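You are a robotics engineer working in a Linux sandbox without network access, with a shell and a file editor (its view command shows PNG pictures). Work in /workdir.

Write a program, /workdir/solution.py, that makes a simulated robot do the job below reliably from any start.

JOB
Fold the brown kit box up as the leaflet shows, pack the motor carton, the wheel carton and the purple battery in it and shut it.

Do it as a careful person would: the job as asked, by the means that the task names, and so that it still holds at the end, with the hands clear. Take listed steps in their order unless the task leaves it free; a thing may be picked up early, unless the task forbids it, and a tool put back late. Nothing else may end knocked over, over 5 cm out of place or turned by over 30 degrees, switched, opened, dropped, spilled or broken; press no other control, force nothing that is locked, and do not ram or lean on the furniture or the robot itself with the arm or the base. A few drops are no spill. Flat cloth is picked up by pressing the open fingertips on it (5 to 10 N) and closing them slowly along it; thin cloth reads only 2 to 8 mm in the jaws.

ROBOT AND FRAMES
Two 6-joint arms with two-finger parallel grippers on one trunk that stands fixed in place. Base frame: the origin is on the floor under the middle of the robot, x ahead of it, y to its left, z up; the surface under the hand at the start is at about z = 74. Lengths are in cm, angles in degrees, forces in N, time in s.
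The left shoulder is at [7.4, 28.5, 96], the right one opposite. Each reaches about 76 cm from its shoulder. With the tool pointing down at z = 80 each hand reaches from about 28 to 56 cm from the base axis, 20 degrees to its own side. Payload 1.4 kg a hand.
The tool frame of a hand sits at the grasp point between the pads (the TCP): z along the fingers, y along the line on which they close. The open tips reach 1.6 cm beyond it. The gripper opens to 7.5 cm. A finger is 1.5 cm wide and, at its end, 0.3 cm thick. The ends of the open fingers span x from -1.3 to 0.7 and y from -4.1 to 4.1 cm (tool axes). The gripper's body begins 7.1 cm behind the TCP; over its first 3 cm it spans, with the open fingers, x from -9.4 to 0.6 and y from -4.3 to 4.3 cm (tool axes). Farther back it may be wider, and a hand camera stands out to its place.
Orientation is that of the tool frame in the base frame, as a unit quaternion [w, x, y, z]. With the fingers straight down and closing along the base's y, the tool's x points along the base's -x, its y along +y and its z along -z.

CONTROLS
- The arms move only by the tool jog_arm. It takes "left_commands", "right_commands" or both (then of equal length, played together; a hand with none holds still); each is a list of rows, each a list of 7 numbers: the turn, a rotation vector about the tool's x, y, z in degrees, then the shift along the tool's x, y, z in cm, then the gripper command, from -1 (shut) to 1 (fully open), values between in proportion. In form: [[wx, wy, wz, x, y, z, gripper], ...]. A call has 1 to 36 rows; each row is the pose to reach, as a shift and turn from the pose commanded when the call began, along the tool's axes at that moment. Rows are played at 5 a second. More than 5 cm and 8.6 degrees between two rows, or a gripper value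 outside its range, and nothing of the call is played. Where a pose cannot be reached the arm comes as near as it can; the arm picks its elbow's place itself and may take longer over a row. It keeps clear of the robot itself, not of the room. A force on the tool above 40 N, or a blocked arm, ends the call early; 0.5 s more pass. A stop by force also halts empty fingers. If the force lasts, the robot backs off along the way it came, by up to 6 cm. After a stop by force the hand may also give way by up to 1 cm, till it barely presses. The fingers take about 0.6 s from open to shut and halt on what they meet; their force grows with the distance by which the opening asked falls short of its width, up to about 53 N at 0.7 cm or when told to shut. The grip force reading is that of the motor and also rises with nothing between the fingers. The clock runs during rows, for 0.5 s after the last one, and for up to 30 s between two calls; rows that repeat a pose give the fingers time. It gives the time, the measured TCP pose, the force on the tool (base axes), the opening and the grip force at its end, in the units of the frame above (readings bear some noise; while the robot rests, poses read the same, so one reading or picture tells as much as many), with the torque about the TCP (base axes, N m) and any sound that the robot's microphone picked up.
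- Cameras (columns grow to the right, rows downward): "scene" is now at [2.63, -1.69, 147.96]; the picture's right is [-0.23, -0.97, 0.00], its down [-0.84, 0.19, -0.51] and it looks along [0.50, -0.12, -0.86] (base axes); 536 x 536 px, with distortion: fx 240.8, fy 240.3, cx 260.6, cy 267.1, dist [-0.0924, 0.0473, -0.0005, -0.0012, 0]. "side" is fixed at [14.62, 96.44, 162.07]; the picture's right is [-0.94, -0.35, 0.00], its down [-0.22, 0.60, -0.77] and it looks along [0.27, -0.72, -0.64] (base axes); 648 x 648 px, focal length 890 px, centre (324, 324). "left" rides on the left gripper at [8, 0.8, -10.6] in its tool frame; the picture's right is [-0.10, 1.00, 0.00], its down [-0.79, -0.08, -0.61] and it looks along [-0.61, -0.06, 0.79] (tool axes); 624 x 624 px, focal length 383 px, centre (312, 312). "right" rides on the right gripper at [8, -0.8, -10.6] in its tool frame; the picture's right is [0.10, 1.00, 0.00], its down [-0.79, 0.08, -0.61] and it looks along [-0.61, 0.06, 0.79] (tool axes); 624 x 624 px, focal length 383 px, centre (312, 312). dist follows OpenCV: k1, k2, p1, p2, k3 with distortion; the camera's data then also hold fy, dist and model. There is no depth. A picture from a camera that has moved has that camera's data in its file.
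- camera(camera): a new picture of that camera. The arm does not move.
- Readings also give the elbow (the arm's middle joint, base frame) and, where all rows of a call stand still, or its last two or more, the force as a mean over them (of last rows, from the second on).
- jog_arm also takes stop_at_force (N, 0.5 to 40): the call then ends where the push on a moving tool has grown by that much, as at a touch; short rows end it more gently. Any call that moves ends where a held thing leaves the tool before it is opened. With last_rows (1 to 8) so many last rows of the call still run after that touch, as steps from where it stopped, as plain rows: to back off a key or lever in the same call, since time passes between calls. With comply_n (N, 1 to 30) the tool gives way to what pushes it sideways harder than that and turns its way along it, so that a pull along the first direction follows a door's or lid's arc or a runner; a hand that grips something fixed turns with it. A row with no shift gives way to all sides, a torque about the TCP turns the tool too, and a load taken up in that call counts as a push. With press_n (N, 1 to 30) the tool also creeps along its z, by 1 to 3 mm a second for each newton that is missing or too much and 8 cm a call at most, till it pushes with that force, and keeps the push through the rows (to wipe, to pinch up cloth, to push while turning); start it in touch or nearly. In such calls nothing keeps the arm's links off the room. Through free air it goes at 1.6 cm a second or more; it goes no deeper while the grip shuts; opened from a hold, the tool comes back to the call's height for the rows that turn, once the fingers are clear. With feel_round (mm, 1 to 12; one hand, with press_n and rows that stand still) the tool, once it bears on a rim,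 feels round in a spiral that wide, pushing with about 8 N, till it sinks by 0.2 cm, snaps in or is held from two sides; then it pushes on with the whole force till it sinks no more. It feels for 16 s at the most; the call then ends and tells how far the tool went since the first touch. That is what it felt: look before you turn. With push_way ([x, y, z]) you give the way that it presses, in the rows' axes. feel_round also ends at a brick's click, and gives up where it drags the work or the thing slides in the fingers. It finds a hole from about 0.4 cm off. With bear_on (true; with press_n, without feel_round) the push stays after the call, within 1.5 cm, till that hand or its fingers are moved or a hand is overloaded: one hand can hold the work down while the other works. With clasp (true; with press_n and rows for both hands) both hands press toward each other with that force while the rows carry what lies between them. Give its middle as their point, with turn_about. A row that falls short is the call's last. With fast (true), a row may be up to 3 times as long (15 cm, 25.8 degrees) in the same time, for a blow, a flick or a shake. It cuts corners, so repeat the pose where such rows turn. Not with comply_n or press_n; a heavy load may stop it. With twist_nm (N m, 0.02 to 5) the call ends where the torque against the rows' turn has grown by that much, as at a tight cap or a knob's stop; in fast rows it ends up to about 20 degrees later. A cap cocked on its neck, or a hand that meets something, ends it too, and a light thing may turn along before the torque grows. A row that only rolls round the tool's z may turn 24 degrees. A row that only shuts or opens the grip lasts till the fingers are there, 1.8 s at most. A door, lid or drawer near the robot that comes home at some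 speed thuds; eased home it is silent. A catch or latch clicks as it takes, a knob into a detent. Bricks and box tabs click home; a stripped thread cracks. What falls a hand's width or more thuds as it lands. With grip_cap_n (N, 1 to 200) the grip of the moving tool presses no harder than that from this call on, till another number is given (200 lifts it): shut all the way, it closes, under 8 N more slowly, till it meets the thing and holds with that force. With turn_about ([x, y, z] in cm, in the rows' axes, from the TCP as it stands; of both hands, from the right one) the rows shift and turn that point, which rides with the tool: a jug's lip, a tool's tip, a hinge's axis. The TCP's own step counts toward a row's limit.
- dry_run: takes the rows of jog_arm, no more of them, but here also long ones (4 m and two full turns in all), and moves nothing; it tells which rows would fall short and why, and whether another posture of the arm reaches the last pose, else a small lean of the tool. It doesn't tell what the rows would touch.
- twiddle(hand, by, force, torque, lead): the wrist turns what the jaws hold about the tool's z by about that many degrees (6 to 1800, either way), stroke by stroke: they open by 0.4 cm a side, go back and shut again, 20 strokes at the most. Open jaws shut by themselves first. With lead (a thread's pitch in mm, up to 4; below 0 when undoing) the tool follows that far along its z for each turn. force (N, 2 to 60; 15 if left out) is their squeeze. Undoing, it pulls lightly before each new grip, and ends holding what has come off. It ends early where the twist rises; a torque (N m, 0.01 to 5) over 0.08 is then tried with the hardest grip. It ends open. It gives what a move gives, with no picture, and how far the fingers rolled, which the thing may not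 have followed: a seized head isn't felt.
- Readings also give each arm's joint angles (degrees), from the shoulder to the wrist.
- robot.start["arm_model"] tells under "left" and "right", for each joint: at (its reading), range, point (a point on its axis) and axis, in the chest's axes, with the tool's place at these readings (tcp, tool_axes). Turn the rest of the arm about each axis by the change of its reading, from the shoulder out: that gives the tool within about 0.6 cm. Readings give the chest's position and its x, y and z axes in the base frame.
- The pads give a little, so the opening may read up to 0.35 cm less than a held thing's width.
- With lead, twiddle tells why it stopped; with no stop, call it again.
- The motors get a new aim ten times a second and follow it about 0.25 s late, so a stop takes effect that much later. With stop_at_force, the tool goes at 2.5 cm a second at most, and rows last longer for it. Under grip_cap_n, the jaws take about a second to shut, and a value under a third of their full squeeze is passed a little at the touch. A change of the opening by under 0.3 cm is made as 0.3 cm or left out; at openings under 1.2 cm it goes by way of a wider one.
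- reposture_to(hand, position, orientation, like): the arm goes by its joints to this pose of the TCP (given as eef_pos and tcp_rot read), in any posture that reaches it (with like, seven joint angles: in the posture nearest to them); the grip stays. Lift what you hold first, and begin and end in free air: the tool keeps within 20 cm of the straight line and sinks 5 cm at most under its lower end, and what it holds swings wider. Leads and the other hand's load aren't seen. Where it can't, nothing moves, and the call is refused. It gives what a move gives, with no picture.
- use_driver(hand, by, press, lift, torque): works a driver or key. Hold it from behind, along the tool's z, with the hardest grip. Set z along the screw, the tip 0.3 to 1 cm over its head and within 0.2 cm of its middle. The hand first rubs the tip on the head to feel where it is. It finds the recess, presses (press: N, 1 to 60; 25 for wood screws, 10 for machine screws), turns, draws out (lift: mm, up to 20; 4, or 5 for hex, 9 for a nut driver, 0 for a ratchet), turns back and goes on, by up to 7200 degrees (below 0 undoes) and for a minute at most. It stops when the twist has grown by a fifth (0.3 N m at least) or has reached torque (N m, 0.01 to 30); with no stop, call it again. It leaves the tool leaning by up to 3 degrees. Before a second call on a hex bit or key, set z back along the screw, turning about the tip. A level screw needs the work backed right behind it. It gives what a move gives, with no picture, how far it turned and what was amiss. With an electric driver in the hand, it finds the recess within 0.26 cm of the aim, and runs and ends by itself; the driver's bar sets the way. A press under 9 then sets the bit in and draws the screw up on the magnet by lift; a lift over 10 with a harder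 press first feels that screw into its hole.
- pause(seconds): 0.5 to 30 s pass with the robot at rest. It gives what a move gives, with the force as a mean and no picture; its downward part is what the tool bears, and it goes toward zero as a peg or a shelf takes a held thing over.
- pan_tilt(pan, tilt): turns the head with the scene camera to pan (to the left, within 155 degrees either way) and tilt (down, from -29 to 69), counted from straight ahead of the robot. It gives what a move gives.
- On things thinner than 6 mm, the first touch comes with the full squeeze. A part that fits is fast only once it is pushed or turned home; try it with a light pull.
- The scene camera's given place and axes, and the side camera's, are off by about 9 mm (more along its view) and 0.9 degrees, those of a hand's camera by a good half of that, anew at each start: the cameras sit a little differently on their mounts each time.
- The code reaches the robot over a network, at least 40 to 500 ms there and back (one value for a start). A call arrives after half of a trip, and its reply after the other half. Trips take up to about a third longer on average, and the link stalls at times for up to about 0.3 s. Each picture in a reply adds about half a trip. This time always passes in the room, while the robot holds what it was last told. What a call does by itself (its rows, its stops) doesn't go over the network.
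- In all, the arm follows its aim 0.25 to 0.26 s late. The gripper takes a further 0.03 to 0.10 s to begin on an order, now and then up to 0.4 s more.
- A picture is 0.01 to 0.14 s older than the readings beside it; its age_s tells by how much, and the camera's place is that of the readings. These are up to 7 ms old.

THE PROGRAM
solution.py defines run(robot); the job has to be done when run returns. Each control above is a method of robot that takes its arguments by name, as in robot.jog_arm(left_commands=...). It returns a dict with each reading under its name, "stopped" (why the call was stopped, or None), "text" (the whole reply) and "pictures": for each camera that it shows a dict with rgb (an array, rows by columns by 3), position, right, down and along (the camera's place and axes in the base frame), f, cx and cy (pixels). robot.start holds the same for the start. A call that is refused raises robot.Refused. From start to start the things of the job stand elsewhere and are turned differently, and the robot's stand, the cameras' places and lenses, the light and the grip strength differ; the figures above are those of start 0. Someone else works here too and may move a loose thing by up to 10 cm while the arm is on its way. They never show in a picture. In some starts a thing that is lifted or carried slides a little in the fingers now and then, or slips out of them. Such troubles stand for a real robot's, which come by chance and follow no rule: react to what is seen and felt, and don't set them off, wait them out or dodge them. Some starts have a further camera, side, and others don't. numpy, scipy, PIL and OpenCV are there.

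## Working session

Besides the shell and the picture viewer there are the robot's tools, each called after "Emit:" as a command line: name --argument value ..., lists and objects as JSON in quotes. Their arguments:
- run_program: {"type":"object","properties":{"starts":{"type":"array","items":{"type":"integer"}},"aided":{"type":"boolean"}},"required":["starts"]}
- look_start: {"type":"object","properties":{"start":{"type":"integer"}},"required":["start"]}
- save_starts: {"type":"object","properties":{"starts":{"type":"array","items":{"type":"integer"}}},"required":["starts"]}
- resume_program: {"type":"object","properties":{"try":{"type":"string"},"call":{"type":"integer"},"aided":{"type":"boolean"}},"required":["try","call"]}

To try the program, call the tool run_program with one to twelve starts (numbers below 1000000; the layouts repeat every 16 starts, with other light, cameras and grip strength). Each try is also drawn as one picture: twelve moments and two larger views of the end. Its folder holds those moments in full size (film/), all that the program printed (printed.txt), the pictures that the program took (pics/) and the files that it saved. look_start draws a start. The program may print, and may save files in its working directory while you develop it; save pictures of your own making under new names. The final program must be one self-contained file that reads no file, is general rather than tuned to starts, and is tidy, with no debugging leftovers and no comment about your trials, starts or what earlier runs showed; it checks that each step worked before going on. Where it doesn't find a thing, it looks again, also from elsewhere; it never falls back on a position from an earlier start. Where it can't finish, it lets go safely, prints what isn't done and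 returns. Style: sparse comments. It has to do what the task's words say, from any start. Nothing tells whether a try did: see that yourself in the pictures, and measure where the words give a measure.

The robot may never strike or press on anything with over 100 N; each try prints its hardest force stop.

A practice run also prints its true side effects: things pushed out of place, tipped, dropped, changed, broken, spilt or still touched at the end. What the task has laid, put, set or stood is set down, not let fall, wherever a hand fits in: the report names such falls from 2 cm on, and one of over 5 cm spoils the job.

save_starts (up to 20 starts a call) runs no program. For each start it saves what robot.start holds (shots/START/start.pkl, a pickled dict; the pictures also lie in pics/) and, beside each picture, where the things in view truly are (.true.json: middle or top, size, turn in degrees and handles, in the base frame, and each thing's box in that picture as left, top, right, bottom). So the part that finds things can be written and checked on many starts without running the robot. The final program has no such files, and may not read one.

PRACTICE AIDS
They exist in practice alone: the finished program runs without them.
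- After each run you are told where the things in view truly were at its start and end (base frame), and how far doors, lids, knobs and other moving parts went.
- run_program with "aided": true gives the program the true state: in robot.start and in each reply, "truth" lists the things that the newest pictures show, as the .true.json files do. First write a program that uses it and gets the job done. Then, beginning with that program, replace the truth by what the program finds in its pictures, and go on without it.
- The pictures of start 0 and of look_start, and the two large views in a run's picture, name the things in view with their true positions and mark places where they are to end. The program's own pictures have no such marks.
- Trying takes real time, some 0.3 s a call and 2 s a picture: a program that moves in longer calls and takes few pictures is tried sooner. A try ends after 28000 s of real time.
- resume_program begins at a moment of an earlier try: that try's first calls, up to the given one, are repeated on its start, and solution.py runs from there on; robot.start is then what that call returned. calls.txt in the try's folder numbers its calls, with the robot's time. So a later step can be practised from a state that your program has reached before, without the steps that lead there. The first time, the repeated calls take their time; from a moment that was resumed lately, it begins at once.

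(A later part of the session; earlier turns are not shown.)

```bash
cd /workdir && ls && ls dev runs && wc -l dev/*.py && cat dev/kin.py dev/model.py
```

```text
dev
mk.py
pics
runs
shots
show.sh
solution.py
start0
tmp
dev:
an1.py
an2.py
base.py
base0.py
body.py
debug.py
e1.py
e10.py
e11.py
e12.py
e13.py
e14.py
e15.py
e16.py
e17.py
e18.py
e2.py
e3.py
e4.py
e5.py
e6.py
e7.py
e8.py
e9.py
geo.py
kin.py
kin_test.py
lib.py
mock.py
model.py
mont.py
see.py
sight.py

runs:
002_start0
003_start0
004_start0
004_start3
004_start6
005_start0
006_start8
007_start8
008_start8
009_start8
010_start3
011_start3
012_start6
013_start6
014_start6
015_start6
016_start6
017_start6
018_start6
019_start0
019_start3
019_start7
020_start11
020_start3
021_start3
022_start3
023_start3
024_start3
025_start3
026_start3
027_start3
028_start3
029_start3
030_start3
   17 dev/an1.py
   23 dev/an2.py
  154 dev/base.py
   61 dev/base0.py
  189 dev/body.py
  102 dev/debug.py
   25 dev/e1.py
   25 dev/e10.py
   29 dev/e11.py
   17 dev/e12.py
    2 dev/e13.py
   34 dev/e14.py
   38 dev/e15.py
   34 dev/e16.py
   13 dev/e17.py
   40 dev/e18.py
   23 dev/e2.py
   18 dev/e3.py
   34 dev/e4.py
   33 dev/e5.py
   33 dev/e6.py
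   26 dev/e7.py
   28 dev/e8.py
   34 dev/e9.py
   21 dev/geo.py
  101 dev/kin.py
   18 dev/kin_test.py
   16 dev/lib.py
   42 dev/mock.py
   82 dev/model.py
   16 dev/mont.py
  166 dev/see.py
  131 dev/sight.py
 1625 total
import itertools
import math

import cv2
import numpy as np
from scipy.fft import fft2, ifft2
from scipy.optimize import least_squares
from scipy.spatial.transform import Rotation as Rot

X, Y, Z = np.eye(3)
DOWN = np.diag([-1.0, 1.0, -1.0])
HANDS = ('left', 'right')
SIDE = {'left': 1.0, 'right': -1.0}
LIMITS = np.array([[-148, 173], [-88, 118], [2, 175], [-88, 88], [2, 178], [-118, 118]], float)
V = lambda *a: np.array(a, float)


def quat_R(q):
    return Rot.from_quat([q[1], q[2], q[3], q[0]]).as_matrix()


def R_quat(R):
    q = Rot.from_matrix(R).as_quat()
    return [float(v) for v in (q[3], q[0], q[1], q[2])]


def unit(v):
    v = np.asarray(v, float)
    return v / np.linalg.norm(v)


def rot(axis, deg):
    return cv2.Rodrigues(unit(axis) * math.radians(deg))[0]


def rotvec(R):
    return np.degrees(Rot.from_matrix(R).as_rotvec())


TOOL0 = np.array([[0, 0, 1.0], [0, 1, 0], [-1, 0, 0]])


def fk(h, q, links=False):
    s = SIDE[h]
    R1 = rot(Z, -s * q[0])
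    sh = V(6, 30 * s, 96) + R1 @ V(2, 0, 0)
    el = sh + R1 @ rot(Y, q[1]) @ V(0, 0, 26.4)
    R3 = R1 @ rot(Y, q[1] + q[2] - 90)
    j4 = el + R3 @ V(24.5, 0, 6)
    R4 = R3 @ rot(Y, q[3])
    w = j4 + R4 @ V(7.4, 0, 0)
    R = R4 @ rot(Z, s * (q[4] - 90)) @ rot(X, -s * q[5]) @ TOOL0
    p = w + R @ V(4.4, 0, 16.63)
    return (p, R, (sh, el, j4, w, R4)) if links else (p, R)


def ik(h, p, R):
    s = SIDE[h]
    w = p - R @ V(4.4, 0, 16.63) - V(6, 30 * s, 96)
    yaw = math.degrees(math.atan2(w[1], w[0]))
    Rl = rot(Z, -yaw) @ R
    z = Rl[:, 2]
    side = math.degrees(math.asin(np.clip(z[1], -1, 1)))
    pitch = math.atan2(-z[2], z[0])
    r = math.hypot(w[0], w[1]) - 2 - 7.4 * math.cos(pitch)
    u = w[2] + 7.4 * math.sin(pitch)
    a, b, d = 26.4, math.hypot(24.5, 6), math.hypot(r, u)
    if d > a + b - 0.05 or d < 5:
        return None
    q2 = 90 - math.degrees(math.atan2(u, r) + math.acos((a * a + d * d - b * b) / (2 * a * d)))
    q3 = 180 - math.degrees(math.acos((a * a + b * b - d * d) / (2 * a * b))) + math.degrees(math.atan2(6, 24.5))
    pitch = math.degrees(pitch)
    M = (rot(Y, pitch) @ rot(Z, side)).T @ Rl @ TOOL0.T
    roll = math.degrees(math.atan2(M[2, 1], M[1, 1]))
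    return V(-s * yaw, q2, q3, pitch + 90 - q2 - q3, 90 + s * side, -s * roll)


def margin(h, p, R):
    q = ik(h, p, R)
    return -99.0 if q is None else float(min((q - LIMITS[:, 0]).min(), (LIMITS[:, 1] - q).min()))


def jacobian(h, q):
    p, R = fk(h, q)
    J = np.zeros((6, 6))
    for j in range(6):
        p2, R2 = fk(h, q + 0.01 * np.eye(6)[j])
        J[:3, j] = (p2 - p) / 0.01
        J[3:, j] = rotvec(R2 @ R.T) / 0.01
    return J


def turned(vector):
    return cv2.Rodrigues(np.radians(np.asarray(vector, float)))[0]


def tool(z, x):
    """The tool's axes with the fingers along z and the camera's side towards x."""
    z = unit(z)
    x = unit(np.asarray(x, float) - z * (z @ x))
    return np.column_stack([x, np.cross(z, x), z])

# The kit box in its own frame: u across, v towards the lid, w up, from the middle of the floor's underside.
CARD = 0.3


def _panels():
    both = lambda half: half + [(-u, v) for u, v in half[::-1]]
    P = {
        'floor': (None, None, both([(9.15, -8.65), (9.15, 8.62)])),
        'front wall': ('floor', (0, -8.65, 0, -1), both([(9.22, -13.45), (9.22, -8.65)])),
        'wall top': ('front wall', (0, -13.45, 0, -1), both([(8.85, -14.15), (8.85, -13.45)])),
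        'inner wall': ('wall top', (0, -14.15, 0, -1), both([(3.2, -18.6), (3.4, -19.0), (6.6, -19.0), (6.8, -18.6), (8.6, -18.6), (8.8, -14.15)])),
        'back wall': ('floor', (0, 8.62, 0, 1), both([(9.15, 8.62), (9.15, 13.5)])),
        'lid': ('back wall', (0, 13.5, 0, 1), both([(8.7, 13.5), (8.7, 29.75)])),
        'lid flap': ('lid', (0, 29.75, 0, 1), both([(8.2, 29.75), (7.0, 33.7)])),
    }
    for name, s in (('left', -1), ('right', 1)):
        m = lambda pts: [(s * u, v) for u, v in pts][::s]
        P[name + ' side'] = ('floor', (s * 9.15, 0, s, 0), m([(9.15, -8.3), (13.95, -8.3), (13.95, 8.33), (9.15, 8.33)]))
        P[name + ' front ear'] = (name + ' side', (0, -8.3, 0, -1), m([(9.4, -14.2), (12.7, -14.2), (13.7, -12.3), (13.7, -8.3), (9.4, -8.3)]))
        P[name + ' back ear'] = (name + ' side', (0, 8.33, 0, 1), m([(9.4, 8.33), (13.7, 8.33), (13.7, 12.0), (12.7, 13.8), (9.4, 13.8)]))
        P[name + ' lid wing'] = ('lid', (s * 8.7, 0, s, 0), m([(8.7, 14.1), (9.8, 14.5), (11.4, 16.15), (12.65, 18.4), (12.65, 27.5), (8.7, 29.0)]))
    return {n: (p, h, np.array(q, float)) for n, (p, h, q) in P.items()}


PANELS = _panels()
NAMES = list(PANELS)
SLOTS = [np.array([(s * 3.15, -8.25), (s * 3.15, -7.72), (s * 6.85, -7.72), (s * 6.85, -8.25)][::s]) for s in (-1, 1)]


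def frames(angles):
    """For each panel the turn and shift that take it from the flat blank to its place."""
    F = {'floor': (np.eye(3), np.zeros(3))}
    for n, (parent, hinge, _) in PANELS.items():
        if parent:
            R, t = F[parent]
            at = V(hinge[0], hinge[1], CARD / 2)
            H = rot(np.cross(V(*hinge[2:], 0), Z), angles.get(n, 0.0))
            F[n] = R @ H, t + R @ (at - H @ at)
    return F


def _sites(step=1.3):
    """Short pieces of the cut edges and creases: panel, middle, half length as a vector, and the child for a crease."""
    out = []
    for k, (n, (parent, hinge, poly)) in enumerate(PANELS.items()):
        for ring in [poly] + (SLOTS if n == 'floor' else []):
            for a, b in zip(ring, np.roll(ring, -1, 0)):
                length = np.linalg.norm(b - a)
                count = max(1, round(length / step))
                for i in range(count if length > 0.8 else 0):
                    mid = a + (b - a) * (i + 0.5) / count
                    on = [c for c, (p, h, _) in PANELS.items() if n in (c, p) and h and abs((mid - h[:2]) @ h[2:]) < 0.01]
                    if n not in on:
                        out.append((k, *mid, CARD / 2, *((b - a) / count / 2), 0, NAMES.index(on[0]) if on else -1))
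    out = np.array(out)
    return out[:, 0].astype(int), out[:, 1:4], out[:, 4:7], out[:, 7].astype(int)


SITE_PANEL, SITE_AT, SITE_HALF, SITE_CHILD = _sites()


def inside(poly, q):
    a, b = poly[:, None], np.roll(poly, -1, 0)[:, None]
    with np.errstate(divide='ignore', invalid='ignore'):
        cross = ((a[..., 1] > q[:, 1]) != (b[..., 1] > q[:, 1])) & (
            q[:, 0] < a[..., 0] + (q[:, 1] - a[..., 1]) * (b[..., 0] - a[..., 0]) / (b[..., 1] - a[..., 1]))
    return cross.sum(0) % 2 == 1


def hidden(F, eye, P, slack=0.5):
    """Which of the points P some panel hides from the eye."""
    out = np.zeros(len(P), bool)
    far = np.linalg.norm(P - eye, axis=1)
    for n, (R, t) in F.items():
        e, q = (eye - t) @ R, (P - t) @ R
        with np.errstate(divide='ignore', invalid='ignore'):
            s = (CARD / 2 - e[2]) / (q[:, 2] - e[2])
        cut = (s > 0) & ((1 - s) * far > slack) & (abs(q[:, 2] - CARD / 2) > 0.2)
        if cut.any():
            out[cut] |= inside(PANELS[n][2], e[:2] + (q[cut, :2] - e[:2]) * s[cut, None])
    return out
```

```bash
cd /workdir && cat dev/body.py dev/sight.py dev/debug.py mk.py show.sh
```

```text
TABLE = 74.0
OPEN = 7.5
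TIP = V(0, 0, 1.6)
SLACK = V(0.26, 1.25, 0.76, 0.71, 0.70, 0.63)  # degrees that friction keeps each joint short of its command
STIFF = V(80, 80, 80, 10, 10, 10)  # N m per radian


class Trouble(Exception):
    pass


class Aim:
    """A true pose of the tool, given by the place p of its point `at`, with the opening and the force to exert there."""
    def __init__(s, p, R, gap=0.0, F=(0, 0, 0), at=TIP):
        s.p, s.R, s.gap, s.F, s.at = np.array(p, float), R, gap, np.array(F, float), np.array(at, float)

    @property
    def tcp(s):
        return s.p - s.R @ s.at

    def but(s, **changes):
        return Aim(**{**vars(s), **changes})

    def on(s, at):
        return s.but(p=s.tcp + s.R @ at, at=at)

    def shifted(s, *d):
        return s.but(p=s.p + np.ravel(d))

    def towards(s, other, t):
        mix = lambda a, b: a + (b - a) * t
        return Aim(mix(s.p, other.p), s.R @ turned(rotvec(s.R.T @ other.R) * t), mix(s.gap, other.gap), mix(s.F, other.F), mix(s.at, other.at))


class Arm:
    """One arm, with the measured errors of its joints and of its camera's mount."""
    def __init__(s, name, reading):
        s.name = name
        s.offset, s.mount = np.zeros(6), np.zeros(6)
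        s.slack, s.sag, s.lags = SLACK.copy(), np.zeros(6), []
        s.read(reading)
        s.rest()

    def read(s, reading):
        s.q = ik(s.name, np.array(reading[s.name + '_eef_pos'], float), quat_R(reading[s.name + '_tcp_rot']))
        s.gap = reading[s.name + '_finger_gap']

    def rest(s):
        s.sent, s.way = s.q, np.zeros(6)
        s.aim = Aim(*s.pose(), s.gap, at=np.zeros(3)).on(TIP)

    def pose(s):
        return fk(s.name, s.q + s.offset)

    def place(s, at=None):
        p, R = s.pose()
        return p + R @ (s.aim.at if at is None else at)

    def joints(s, aim):
        q = ik(s.name, aim.tcp, aim.R)
        return None if q is None else q - s.offset

    def room(s, aim):
        """Degrees left to the nearest joint limit."""
        q = s.joints(aim)
        return -99.0 if q is None else min((q - LIMITS[:, 0]).min(), (LIMITS[:, 1] - q).min())

    def levers(s, q, at):
        J = jacobian(s.name, q + s.offset)
        return 0.573 * J[:3].T + np.cross(J[3:].T, fk(s.name, q + s.offset)[1] @ at / 100)

    def commands(s, aims):
        """Joint commands that reach the aims against friction and press with their force."""
        before, way, out = s.joints(s.aim), s.way, []
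        for aim in aims:
            if s.room(aim) < 1.0:
                raise Trouble(f'the {s.name} hand cannot reach {aim.p.round(1)}')
            q = s.joints(aim)
            way, before = np.clip(way + (q - before) / 0.15, -1, 1), q
            push = np.degrees(s.levers(q, aim.at) @ aim.F / STIFF) if aim.F.any() else 0
            out.append((np.clip(q + way * s.slack - s.sag + push, LIMITS[:, 0] + 0.3, LIMITS[:, 1] - 0.3), way, aim))
        return out

    def learn(s):
        """Refits friction and sag from where the arm has come to rest in free air."""
        s.lags.append((s.way, s.q - s.sent + s.way * SLACK))
        way, lag = map(np.array, zip(*s.lags[-30:]))
        for j in range(6):
            A = np.c_[-way[:, j], np.ones(len(way))] * (abs(way[:, j, None]) > 0.9)
            more, s.sag[j] = np.linalg.solve(A.T @ A + np.diag([0.7, 1.5]), A.T @ lag[:, j])
            s.slack[j] = SLACK[j] + more

    def force(s):
        """The force exerted at the aim's point, from the joints' springs less their friction."""
        torque = STIFF * np.radians(s.sent + s.sag - s.q - s.way * s.slack)
        w = 1 / (STIFF * np.radians(s.slack))
        return np.linalg.lstsq(s.levers(s.q, s.aim.at) * w[:, None], torque * w, rcond=None)[0]

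    def camera(s, q, eye, offset=None, mount=None):
        p, R = fk(s.name, q + (s.offset if offset is None else offset))
        mount = s.mount if mount is None else mount
        return p + R @ (eye[0] + mount[:3]), R @ turned(mount[3:]) @ eye[1]


class Body:
    def __init__(s, robot):
        s.robot = robot
        s.arm = {h: Arm(h, robot.start) for h in HANDS}

    def call(s, control, **arguments):
        try:
            reply = getattr(s.robot, control)(**arguments)
        except s.robot.Refused as why:
            raise Trouble(f'{control} was refused: {why}')
        for arm in s.arm.values():
            if arm.name + '_eef_pos' in reply:
                arm.read(reply)
        return reply

    def settle(s, hand, aim):
        """Goes to the aim through free air, and so learns the commanded pose anew."""
        arm = s.arm[hand]
        before, arm.sent = arm.q, arm.joints(aim)
        p, R = fk(hand, arm.sent)
        s.call('reposture_to', hand=hand, position=p.tolist(), orientation=R_quat(R))
        arm.way = np.clip((arm.sent - before) / SLACK, -1, 1)
        arm.aim = Aim(*arm.pose(), arm.aim.gap, at=np.zeros(3)).on(TIP)

    def go(s, step=2.0, turn=4.5, rows=1, hold=0, by_joints=False, **options):
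        """Moves the named hands together through an aim or a list of aims each."""
        goals = {h: options.pop(h) for h in HANDS if h in options}
        goals = {h: [s.arm[h].aim] + (g if isinstance(g, list) else [g]) for h, g in goals.items()}
        paths = {h: [] for h in goals}
        for k in range(max(map(len, goals.values())) - 1):
            legs = {h: (g[min(k, len(g) - 1)], g[min(k + 1, len(g) - 1)]) for h, g in goals.items()}
            n = max(max(np.linalg.norm(b.tcp - a.tcp) / step, np.linalg.norm(rotvec(a.R.T @ b.R)) / turn,
                        np.linalg.norm(b.F - a.F) / 2.5, rows) for a, b in legs.values())
            for h, (a, b) in legs.items():
                shares = np.linspace(0, 1, math.ceil(n) + 1)[1:]
                if by_joints:
                    q0, q1 = ik(h, a.tcp, a.R), ik(h, b.tcp, b.R)
                    if q1 is None:
                        raise Trouble(f'the {h} hand cannot reach {b.p.round(1)}')
                    paths[h] += [Aim(*fk(h, q0 + (q1 - q0) * t), b.gap, at=np.zeros(3)).on(b.at) for t in shares]
                else:
                    paths[h] += [a.towards(b, t) for t in shares]
        return s.play({h: p + p[-1:] * hold for h, p in paths.items()}, **options)

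    def play(s, paths, **options):
        hands = list(paths)
        now, plan = [(s.arm[h].sent,) for h in hands], []
        for row in zip(*[s.arm[h].commands(paths[h]) for h in hands]):
            poses = [(fk(h, a[0]), fk(h, b[0])) for h, a, b in zip(hands, now, row)]
            n = math.ceil(max(max(np.linalg.norm(a[0] - b[0]) / 4.6, np.linalg.norm(rotvec(a[1].T @ b[1])) / 8.0, 1) for a, b in poses))
            plan += [[(a[0] + (b[0] - a[0]) * (i + 1) / n, *b[1:]) for a, b in zip(now, row)] for i in range(n)]
            now = row
        size = math.ceil(len(plan) / math.ceil(len(plan) / 36))
        for first in range(0, len(plan), size):
            part, commands = plan[first:first + size], {}
            for k, h in enumerate(hands):
                p0, R0 = fk(h, s.arm[h].sent)
                rows = [(*fk(h, row[k][0]), row[k][2].gap) for row in part]
                commands[h + '_commands'] = [[*rotvec(R0.T @ R).tolist(), *(R0.T @ (p - p0)).tolist(), float(np.clip(gap / 3.75 - 1, -1, 1))]
                                             for p, R, gap in rows]
            reply = s.call('jog_arm', **commands, **options)
            for h, last in zip(hands, part[-1]):
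                s.arm[h].sent, s.arm[h].way, s.arm[h].aim = last
            if reply['stopped'] or 'out of reach' in reply['text']:
                for h in hands:
                    s.arm[h].rest()
                raise Trouble(reply['stopped'] or 'a move fell short')
        return reply

    def swing(s, **goals):
        s.go(step=3.0, turn=5.5, hold=2, by_joints=True, **goals)
        for h in goals:
            s.arm[h].learn()

    def view(s, camera):
        view = View(s.call('camera', camera=camera)['pictures'][camera])
        view.arm = s.arm.get(camera)
        if view.arm:
            view.q = view.arm.q
            p, R = fk(camera, view.q)
            view.eye = R.T @ (view.p - p), R.T @ view.R
            view.p, view.R = view.arm.camera(view.q, view.eye)
        return cardish(view)


PARKED = {h: Aim((27, 42 * SIDE[h], 98), DOWN, OPEN) for h in HANDS}


class Box:
    """Where the box is believed to stand, and how far each panel is folded."""
    def __init__(s, x, y, yaw):
        s.angles = {n: 0.0 for n in NAMES[1:]}
        s.move(x, y, yaw)

    def move(s, x, y, yaw):
        s.place = V(x, y, yaw)
        s.o, s.R = V(x, y, TABLE), rot(Z, yaw)

    def at(s, *uvw):
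        return s.o + s.R @ np.ravel(uvw)

    def local(s, p):
        return (p - s.o) @ s.R


def fit_blank(view, guesses, spread, sigmas):
    """The camera's pose over the flat blank: score, pose, and the information on shifts and turns about a point ahead of it."""
    best = None
    ahead = view.R[:, 2] * 15
    for x, y, yaw in guesses:
        B = rot(Z, yaw)
        pivot, arm, R = B.T @ (view.p + ahead - (x, y, TABLE)), -B.T @ ahead, B.T @ view.R
        state = lambda d: ([(pivot + d[:3] + turned(d[3:]) @ arm, turned(d[3:]) @ R)], {})
        d, info, _, (score,) = refine([view], state, np.zeros(6), spread, sigmas)
        if best is None or score.sum() > best[0].sum():
            best = score, state(d)[0][0], info
    return best if len(best[0]) > 50 and best[0].mean() > 0.85 else None


def find_blank(body):
    for pan, tilt in ((None, None), (10, 55), (-10, 62), (25, 62)):
        if pan is not None:
            body.call('pan_tilt', pan=pan, tilt=tilt)
        view = body.view('scene')
        guesses = search(view, V(42, 8, TABLE), 26, np.arange(-180, 180, 2), 3)
        fit = fit_blank(view, guesses, V(3, 3, 1, 0.7, 0.7, 3), (2, 1.5, 1, 1))
        if fit:
            p, R = fit[1]
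            yaw = rotvec(view.R @ R.T)[2]
            aside = rot(Z, yaw) @ (p - R[:, 2] * p[2] / R[2, 2])
            return Box(*(view.ground(view.K[:2, 2], TABLE) - aside)[:2], yaw)
    raise Trouble('the flat box was not found')


def fingertips(views):
    """The ends of the open fingers in the picture and on the tool; they are dark in every view."""
    red = np.max([cv2.GaussianBlur(v.rgb[..., 0].astype(np.float32), (0, 0), 0.5) for v in views], 0)
    ends, found = np.array([(0.5, s * (OPEN / 2 + 0.15), 1.55) for s in (-1, 1)]), []
    for corner in views[0].project(ends, views[0].eye).astype(int) - 40:
        w = cv2.resize(red[corner[1]:corner[1] + 90, corner[0]:corner[0] + 80], None, fx=4, fy=4, interpolation=cv2.INTER_CUBIC)
        dark = w < (np.percentile(w[200:], 5) + np.median(w[:200])) / 2
        labels = cv2.connectedComponents(cv2.morphologyEx(dark.astype(np.uint8), cv2.MORPH_OPEN, np.ones((9, 9))))[1]
        ys, xs = np.nonzero(labels == np.bincount(labels[-1], minlength=2)[1:].argmax() + 1)
        if not len(ys):
            raise Trouble('a fingertip does not show in its camera')
        found.append(corner + V(xs[ys < ys.min() + 16].mean() + 0.5, ys.min()) / 4 - 0.5)
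    return np.array(found), ends


def survey_poses(arm, box, count):
    """Poses over the blank that differ widely in their joints, the first looking straight down."""
    poses = []
    for v, out, across, roll in itertools.product((-6, 8), (0.1, 0.5, 0.9), (-0.5, 0, 0.5), (-90, -45, 0, 45, 90)):
        target = box.at(0, v, 0)
        radial = unit(target - (6, 30 * SIDE[arm.name], TABLE))
        R = tool(radial * out + np.cross(Z, radial) * across - Z, rot(Z, roll) @ -radial)
        aim = Aim(target - R[:, 2] * 11 / math.sqrt(-R[2, 2]) - R[:, 0] * 2, R, OPEN)
        parts = aim.p + np.array([(8, 0, -12), (-9, 0, -12), (0, 0, -20)]) @ R.T
        if arm.room(aim) > 10 and parts[:, 0].min() > 24 and parts[:, 2].min() > TABLE + 10 and parts[:, 0].max() < box.o[0] + 14:
            poses.append((aim, arm.joints(aim), (R @ V(-0.3, 0, 0.95))[2]))
    if len(poses) < count:
        raise Trouble(f'the box is out of the {arm.name} hand\'s reach')
    chosen = [min(poses, key=lambda p: p[2])]
    while len(chosen) < count:
        chosen.append(max(poses, key=lambda p: min(np.linalg.norm((p[1] - c[1]) * (2, 2, 2, 1, 1, 0.6)) for c in chosen)))
    return [c[0] for c in chosen]


def adjust(body, box, rough, sightings, tips):
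    """Fits the joints' errors, the cameras' mounts and the blank's place to all that was seen."""
    def misses(x):
        B, out = rot(Z, x[2]), [(x[:3] - rough) / body.doubt]
        for h, errors in zip(HANDS, x[3:].reshape(2, 12)):
            out.append(errors / np.repeat([3.5, 0.5, 0.5], [6, 3, 3]))
            for view, (p, R), weight in sightings[h]:
                P, C = view.arm.camera(view.q, view.eye, errors[:6], errors[6:])
                P, C = B.T @ (P - (*x[:2], TABLE)), B.T @ C
                out.append(weight @ np.r_[P + 15 * C[:, 2] - p - 15 * R[:, 2], rotvec(C @ R.T)])
            if h in tips:
                view, pixels, ends = tips[h]
                out.append((view.project(ends, (view.eye[0] + errors[6:9], turned(errors[9:]) @ view.eye[1])) - pixels).ravel())
        return np.concatenate(out)
    x = np.concatenate([box.place] + [np.r_[a.offset, a.mount] for a in body.arm.values()])
    x = least_squares(misses, x, loss='soft_l1', f_scale=2.0, x_scale='jac', max_nfev=30).x
    box.move(*x[:3])
    for arm, errors in zip(body.arm.values(), x[3:].reshape(2, 12)):
        arm.offset, arm.mount = errors[:6], errors[6:]
        arm.aim = Aim(*fk(arm.name, arm.sent - arm.way * arm.slack + arm.sag + arm.offset), arm.aim.gap, at=np.zeros(3)).on(TIP)
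    return misses(x)


def calibrate(body, box):
    rough, sightings, tips = box.place, {h: [] for h in HANDS}, {}
    for h, arm in body.arm.items():
        views = []
        for aim in survey_poses(arm, box, 10):
            body.swing(**{h: aim})
            view = body.view(h)
            views.append(view)
            fit = fit_blank(view, [box.place], V(1, 1, 1, 2, 2, 2), (6, 4, 3, 2, 1.5, 1)) if sightings[h] else None
            fit = fit or fit_blank(view, search(view, box.o, 7, box.place[2] + np.arange(-12, 13, 1.5), 4), V(3, 3, 3, 6, 6, 3), (10, 8, 6, 4, 3, 2, 1.5, 1, 1))
            if fit:
                noise = np.linalg.inv(fit[2] + 1e-3 * np.eye(6)) + np.diag(np.repeat([0.12, 0.3], 3) ** 2)
                sightings[h].append((view, fit[1], np.linalg.cholesky(np.linalg.inv(noise)).T))
                if len(sightings[h]) >= 6:
                    tips[h] = (view, *fingertips(views))
                m = adjust(body, box, rough, sightings, tips)
                print(h, len(fit[0]), round(fit[0].mean(), 2), 'rms', np.sqrt((m ** 2).mean()).round(2), arm.offset.round(1), arm.mount.round(2), box.place.round(2))  #DEV
            else: print(h, 'missed')  #DEV
            if h in tips:
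                break
        else:
            raise Trouble(f'the {h} camera did not make out the flat box')
        body.swing(**{h: PARKED[h]})


import builtins, pickle, time, base64, zlib, traceback
np.set_printoptions(suppress=True, linewidth=220, precision=2)
_out = open('out.txt', 'w')
def print(*a):
    builtins.print(*a, file=_out, flush=True)

class D:
    T, fresh, log, pics, calls, clock, last, cps = {}, [], [], [], 0, 0.0, None, {}

def _note(r):
    for t in r.get('truth') or []:
        D.T[t['name'].replace('brown kit box ', '')] = t
    D.fresh = [t['name'].replace('brown kit box ', '') for t in r.get('truth') or []]
    if 'clock' in r: D.clock = r['clock']
    if 'left_eef_pos' in r: D.last = r

_call = Body.call
def _logged(s, control, **kw):
    r = _call(s, control, **kw)
    D.calls += 1
    _note(r)
    D.log.append((D.calls, control, {k: v for k, v in r.items() if k not in ('pictures', 'truth', 'text')}))
    if control == 'camera':
        D.pics.append(dict(call=D.calls, cam=kw['camera'], pic=r['pictures'][kw['camera']], truth=r.get('truth'), arms={h: dict(vars(a), aim=dict(vars(a.aim))) for h, a in s.arm.items()}))
    else:
        for line in r['text'].split('\n'):
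            k = line.split(':')[0]
            if not (k.startswith(('left_', 'right_', 'chest', 'head', 'clock')) or 'joints allow' in k or 'so far' in k):
                print('   !!', D.calls, line)
    return r
Body.call = _logged

def true_box(box):
    t = D.T['brown kit box']
    box.move(*t['centre'][:2], t['yaw'])
    for n in NAMES[1:]:
        if n in D.T and 'now' in D.T[n]: box.angles[n] = D.T[n]['now']

SHORT = {n: ''.join(w[0] for w in n.split()).upper() for n in NAMES}
SHORT.update({'lid': 'LID', 'lid flap': 'FLAP'})
def state(body, box, tag='', *hands):
    t = D.T.get('brown kit box')
    msg = f"[{D.calls} {D.clock:.0f}s] {tag}:"
    if t:
        d = box.local(V(*t['centre']))
        msg += f" box {d[0]:.1f} {d[1]:.1f} {d[2]:.1f} y{(t['yaw'] - box.place[2] + 180) % 360 - 180:.0f} t{t['tilt']:.0f} | " + ' '.join(f"{SHORT[n]} {D.T[n]['now']:.0f}" for n in D.fresh if n in SHORT and 'now' in D.T[n] and abs(D.T[n]['now']) > 0.5)
    f = lambda v: ','.join(f'{x:.1f}' for x in v)
    for h in hands:
        a = body.arm[h]
        msg += f" | {h[0]} {f(box.local(a.place()))} e {f((a.place() - a.aim.p) @ box.R)} F {','.join(f'{x:.0f}' for x in a.force() @ box.R)} g {a.gap:.1f}/{D.last[h + '_gripper_force']:.0f}"
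    print(msg)
    D.cps[D.calls] = snapshot(body, box)

def snapshot(body, box):
    arms = {h: dict(vars(a), aim=dict(vars(a.aim))) for h, a in body.arm.items()}
    return pickle.dumps(dict(arms=arms, box=vars(box), calls=D.calls, T=D.T))

def checkpoint(name, body, box):
    D.cps[name] = snapshot(body, box)
    print('checkpoint', name, 'call', D.calls)

def restore(robot):
    S = pickle.loads(zlib.decompress(base64.b64decode(SAVED)))
    body = Body.__new__(Body); body.robot = robot; body.arm = {}
    for h, d in S['arms'].items():
        a = body.arm[h] = Arm.__new__(Arm); vars(a).update(d); a.aim = Aim(**d['aim'])
    box = Box(0, 0, 0); vars(box).update(S['box'])
    D.calls, D.T = S['calls'], S['T']
    if type(robot).__name__ == 'Mock': robot.resume(body, D.T)
    return body, box

def begin(robot):
    body = Body(robot)
    body.doubt = V(1.5, 1.5, 0.9)
    for h in HANDS:
        body.settle(h, PARKED[h])
    box = find_blank(body)
    state(body, box, 'scene')
    if D.T:
        true_box(box); body.doubt = V(0.03, 0.03, 0.1)
    if type(robot).__name__ != 'Mock': calibrate(body, box)
    for a in body.arm.values(): print(a.slack, a.sag)
    checkpoint('cal', body, box)
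    return body, box

def run(robot):
    _note(robot.start)
    body = None
    try:
        body, box = restore(robot) if 'SAVED' in globals() else begin(robot)
        if type(robot).__name__ == 'Mock': robot.body, robot.box = body, box
        exp(body, box)
    except Trouble as e:
        print('FAILED', e, [f'{f.name}:{f.lineno}' for f in traceback.extract_tb(e.__traceback__)][1:4])
        if body: 
            state(body, box, 'at failure', *HANDS)
            body.call('camera', camera='side' if 'side' in robot.start.get('pictures', {}) or globals().get('HAS_SIDE') else 'scene')
    finally:
        pickle.dump((D.log, D.pics), open('log.pkl', 'wb'))
        pickle.dump(D.cps, open('cps.pkl', 'wb'))
#!/usr/bin/env python3
# mk.py exp.py [run checkpoint]
import sys, base64, zlib, glob, os, pickle
mods=[m for m in ('kin','model','see','body','sight','job','debug') if os.path.exists(f'/workdir/dev/{m}.py')]
s=''.join(open(f'/workdir/dev/{m}.py').read() for m in mods)+'\n\n'+open(f'/workdir/dev/{sys.argv[1]}.py').read()
if len(sys.argv)>2:
    d=glob.glob(f'/workdir/runs/{sys.argv[2]}*')[0]; k=sys.argv[3]; raw=open(f'{d}/cp_{k}.pkl','rb').read() if os.path.exists(f'{d}/cp_{k}.pkl') else pickle.load(open(f'{d}/cps.pkl','rb'))[int(k) if k.isdigit() else k]
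    n=int(d.split('start')[1])
    s+=f'\nSAVED={base64.b64encode(zlib.compress(raw))!r}\nHAS_SIDE={os.path.exists(d+"/pics/000_side.png") or os.path.exists(f"/workdir/shots/{n}/pics/000_side.png")}\n'
    print('resume',os.path.basename(d),pickle.loads(raw)['calls'])
open('/workdir/solution.py','w').write(s)
#!/bin/bash
# show.sh [cols] [size]: output and pictures of the newest run
R=${RUN:-$(ls -d runs/* | tail -1)}; echo $R; cat $R/out.txt 2>/dev/null | cut -c1-260; tail -5 $R/printed.txt | cut -c1-300
F=$(ls $R/pics/*.png | grep -v /000_); [ -n "$F" ] && python3 dev/mont.py tmp/a.png ${1:-4} ${2:-480} $F
```

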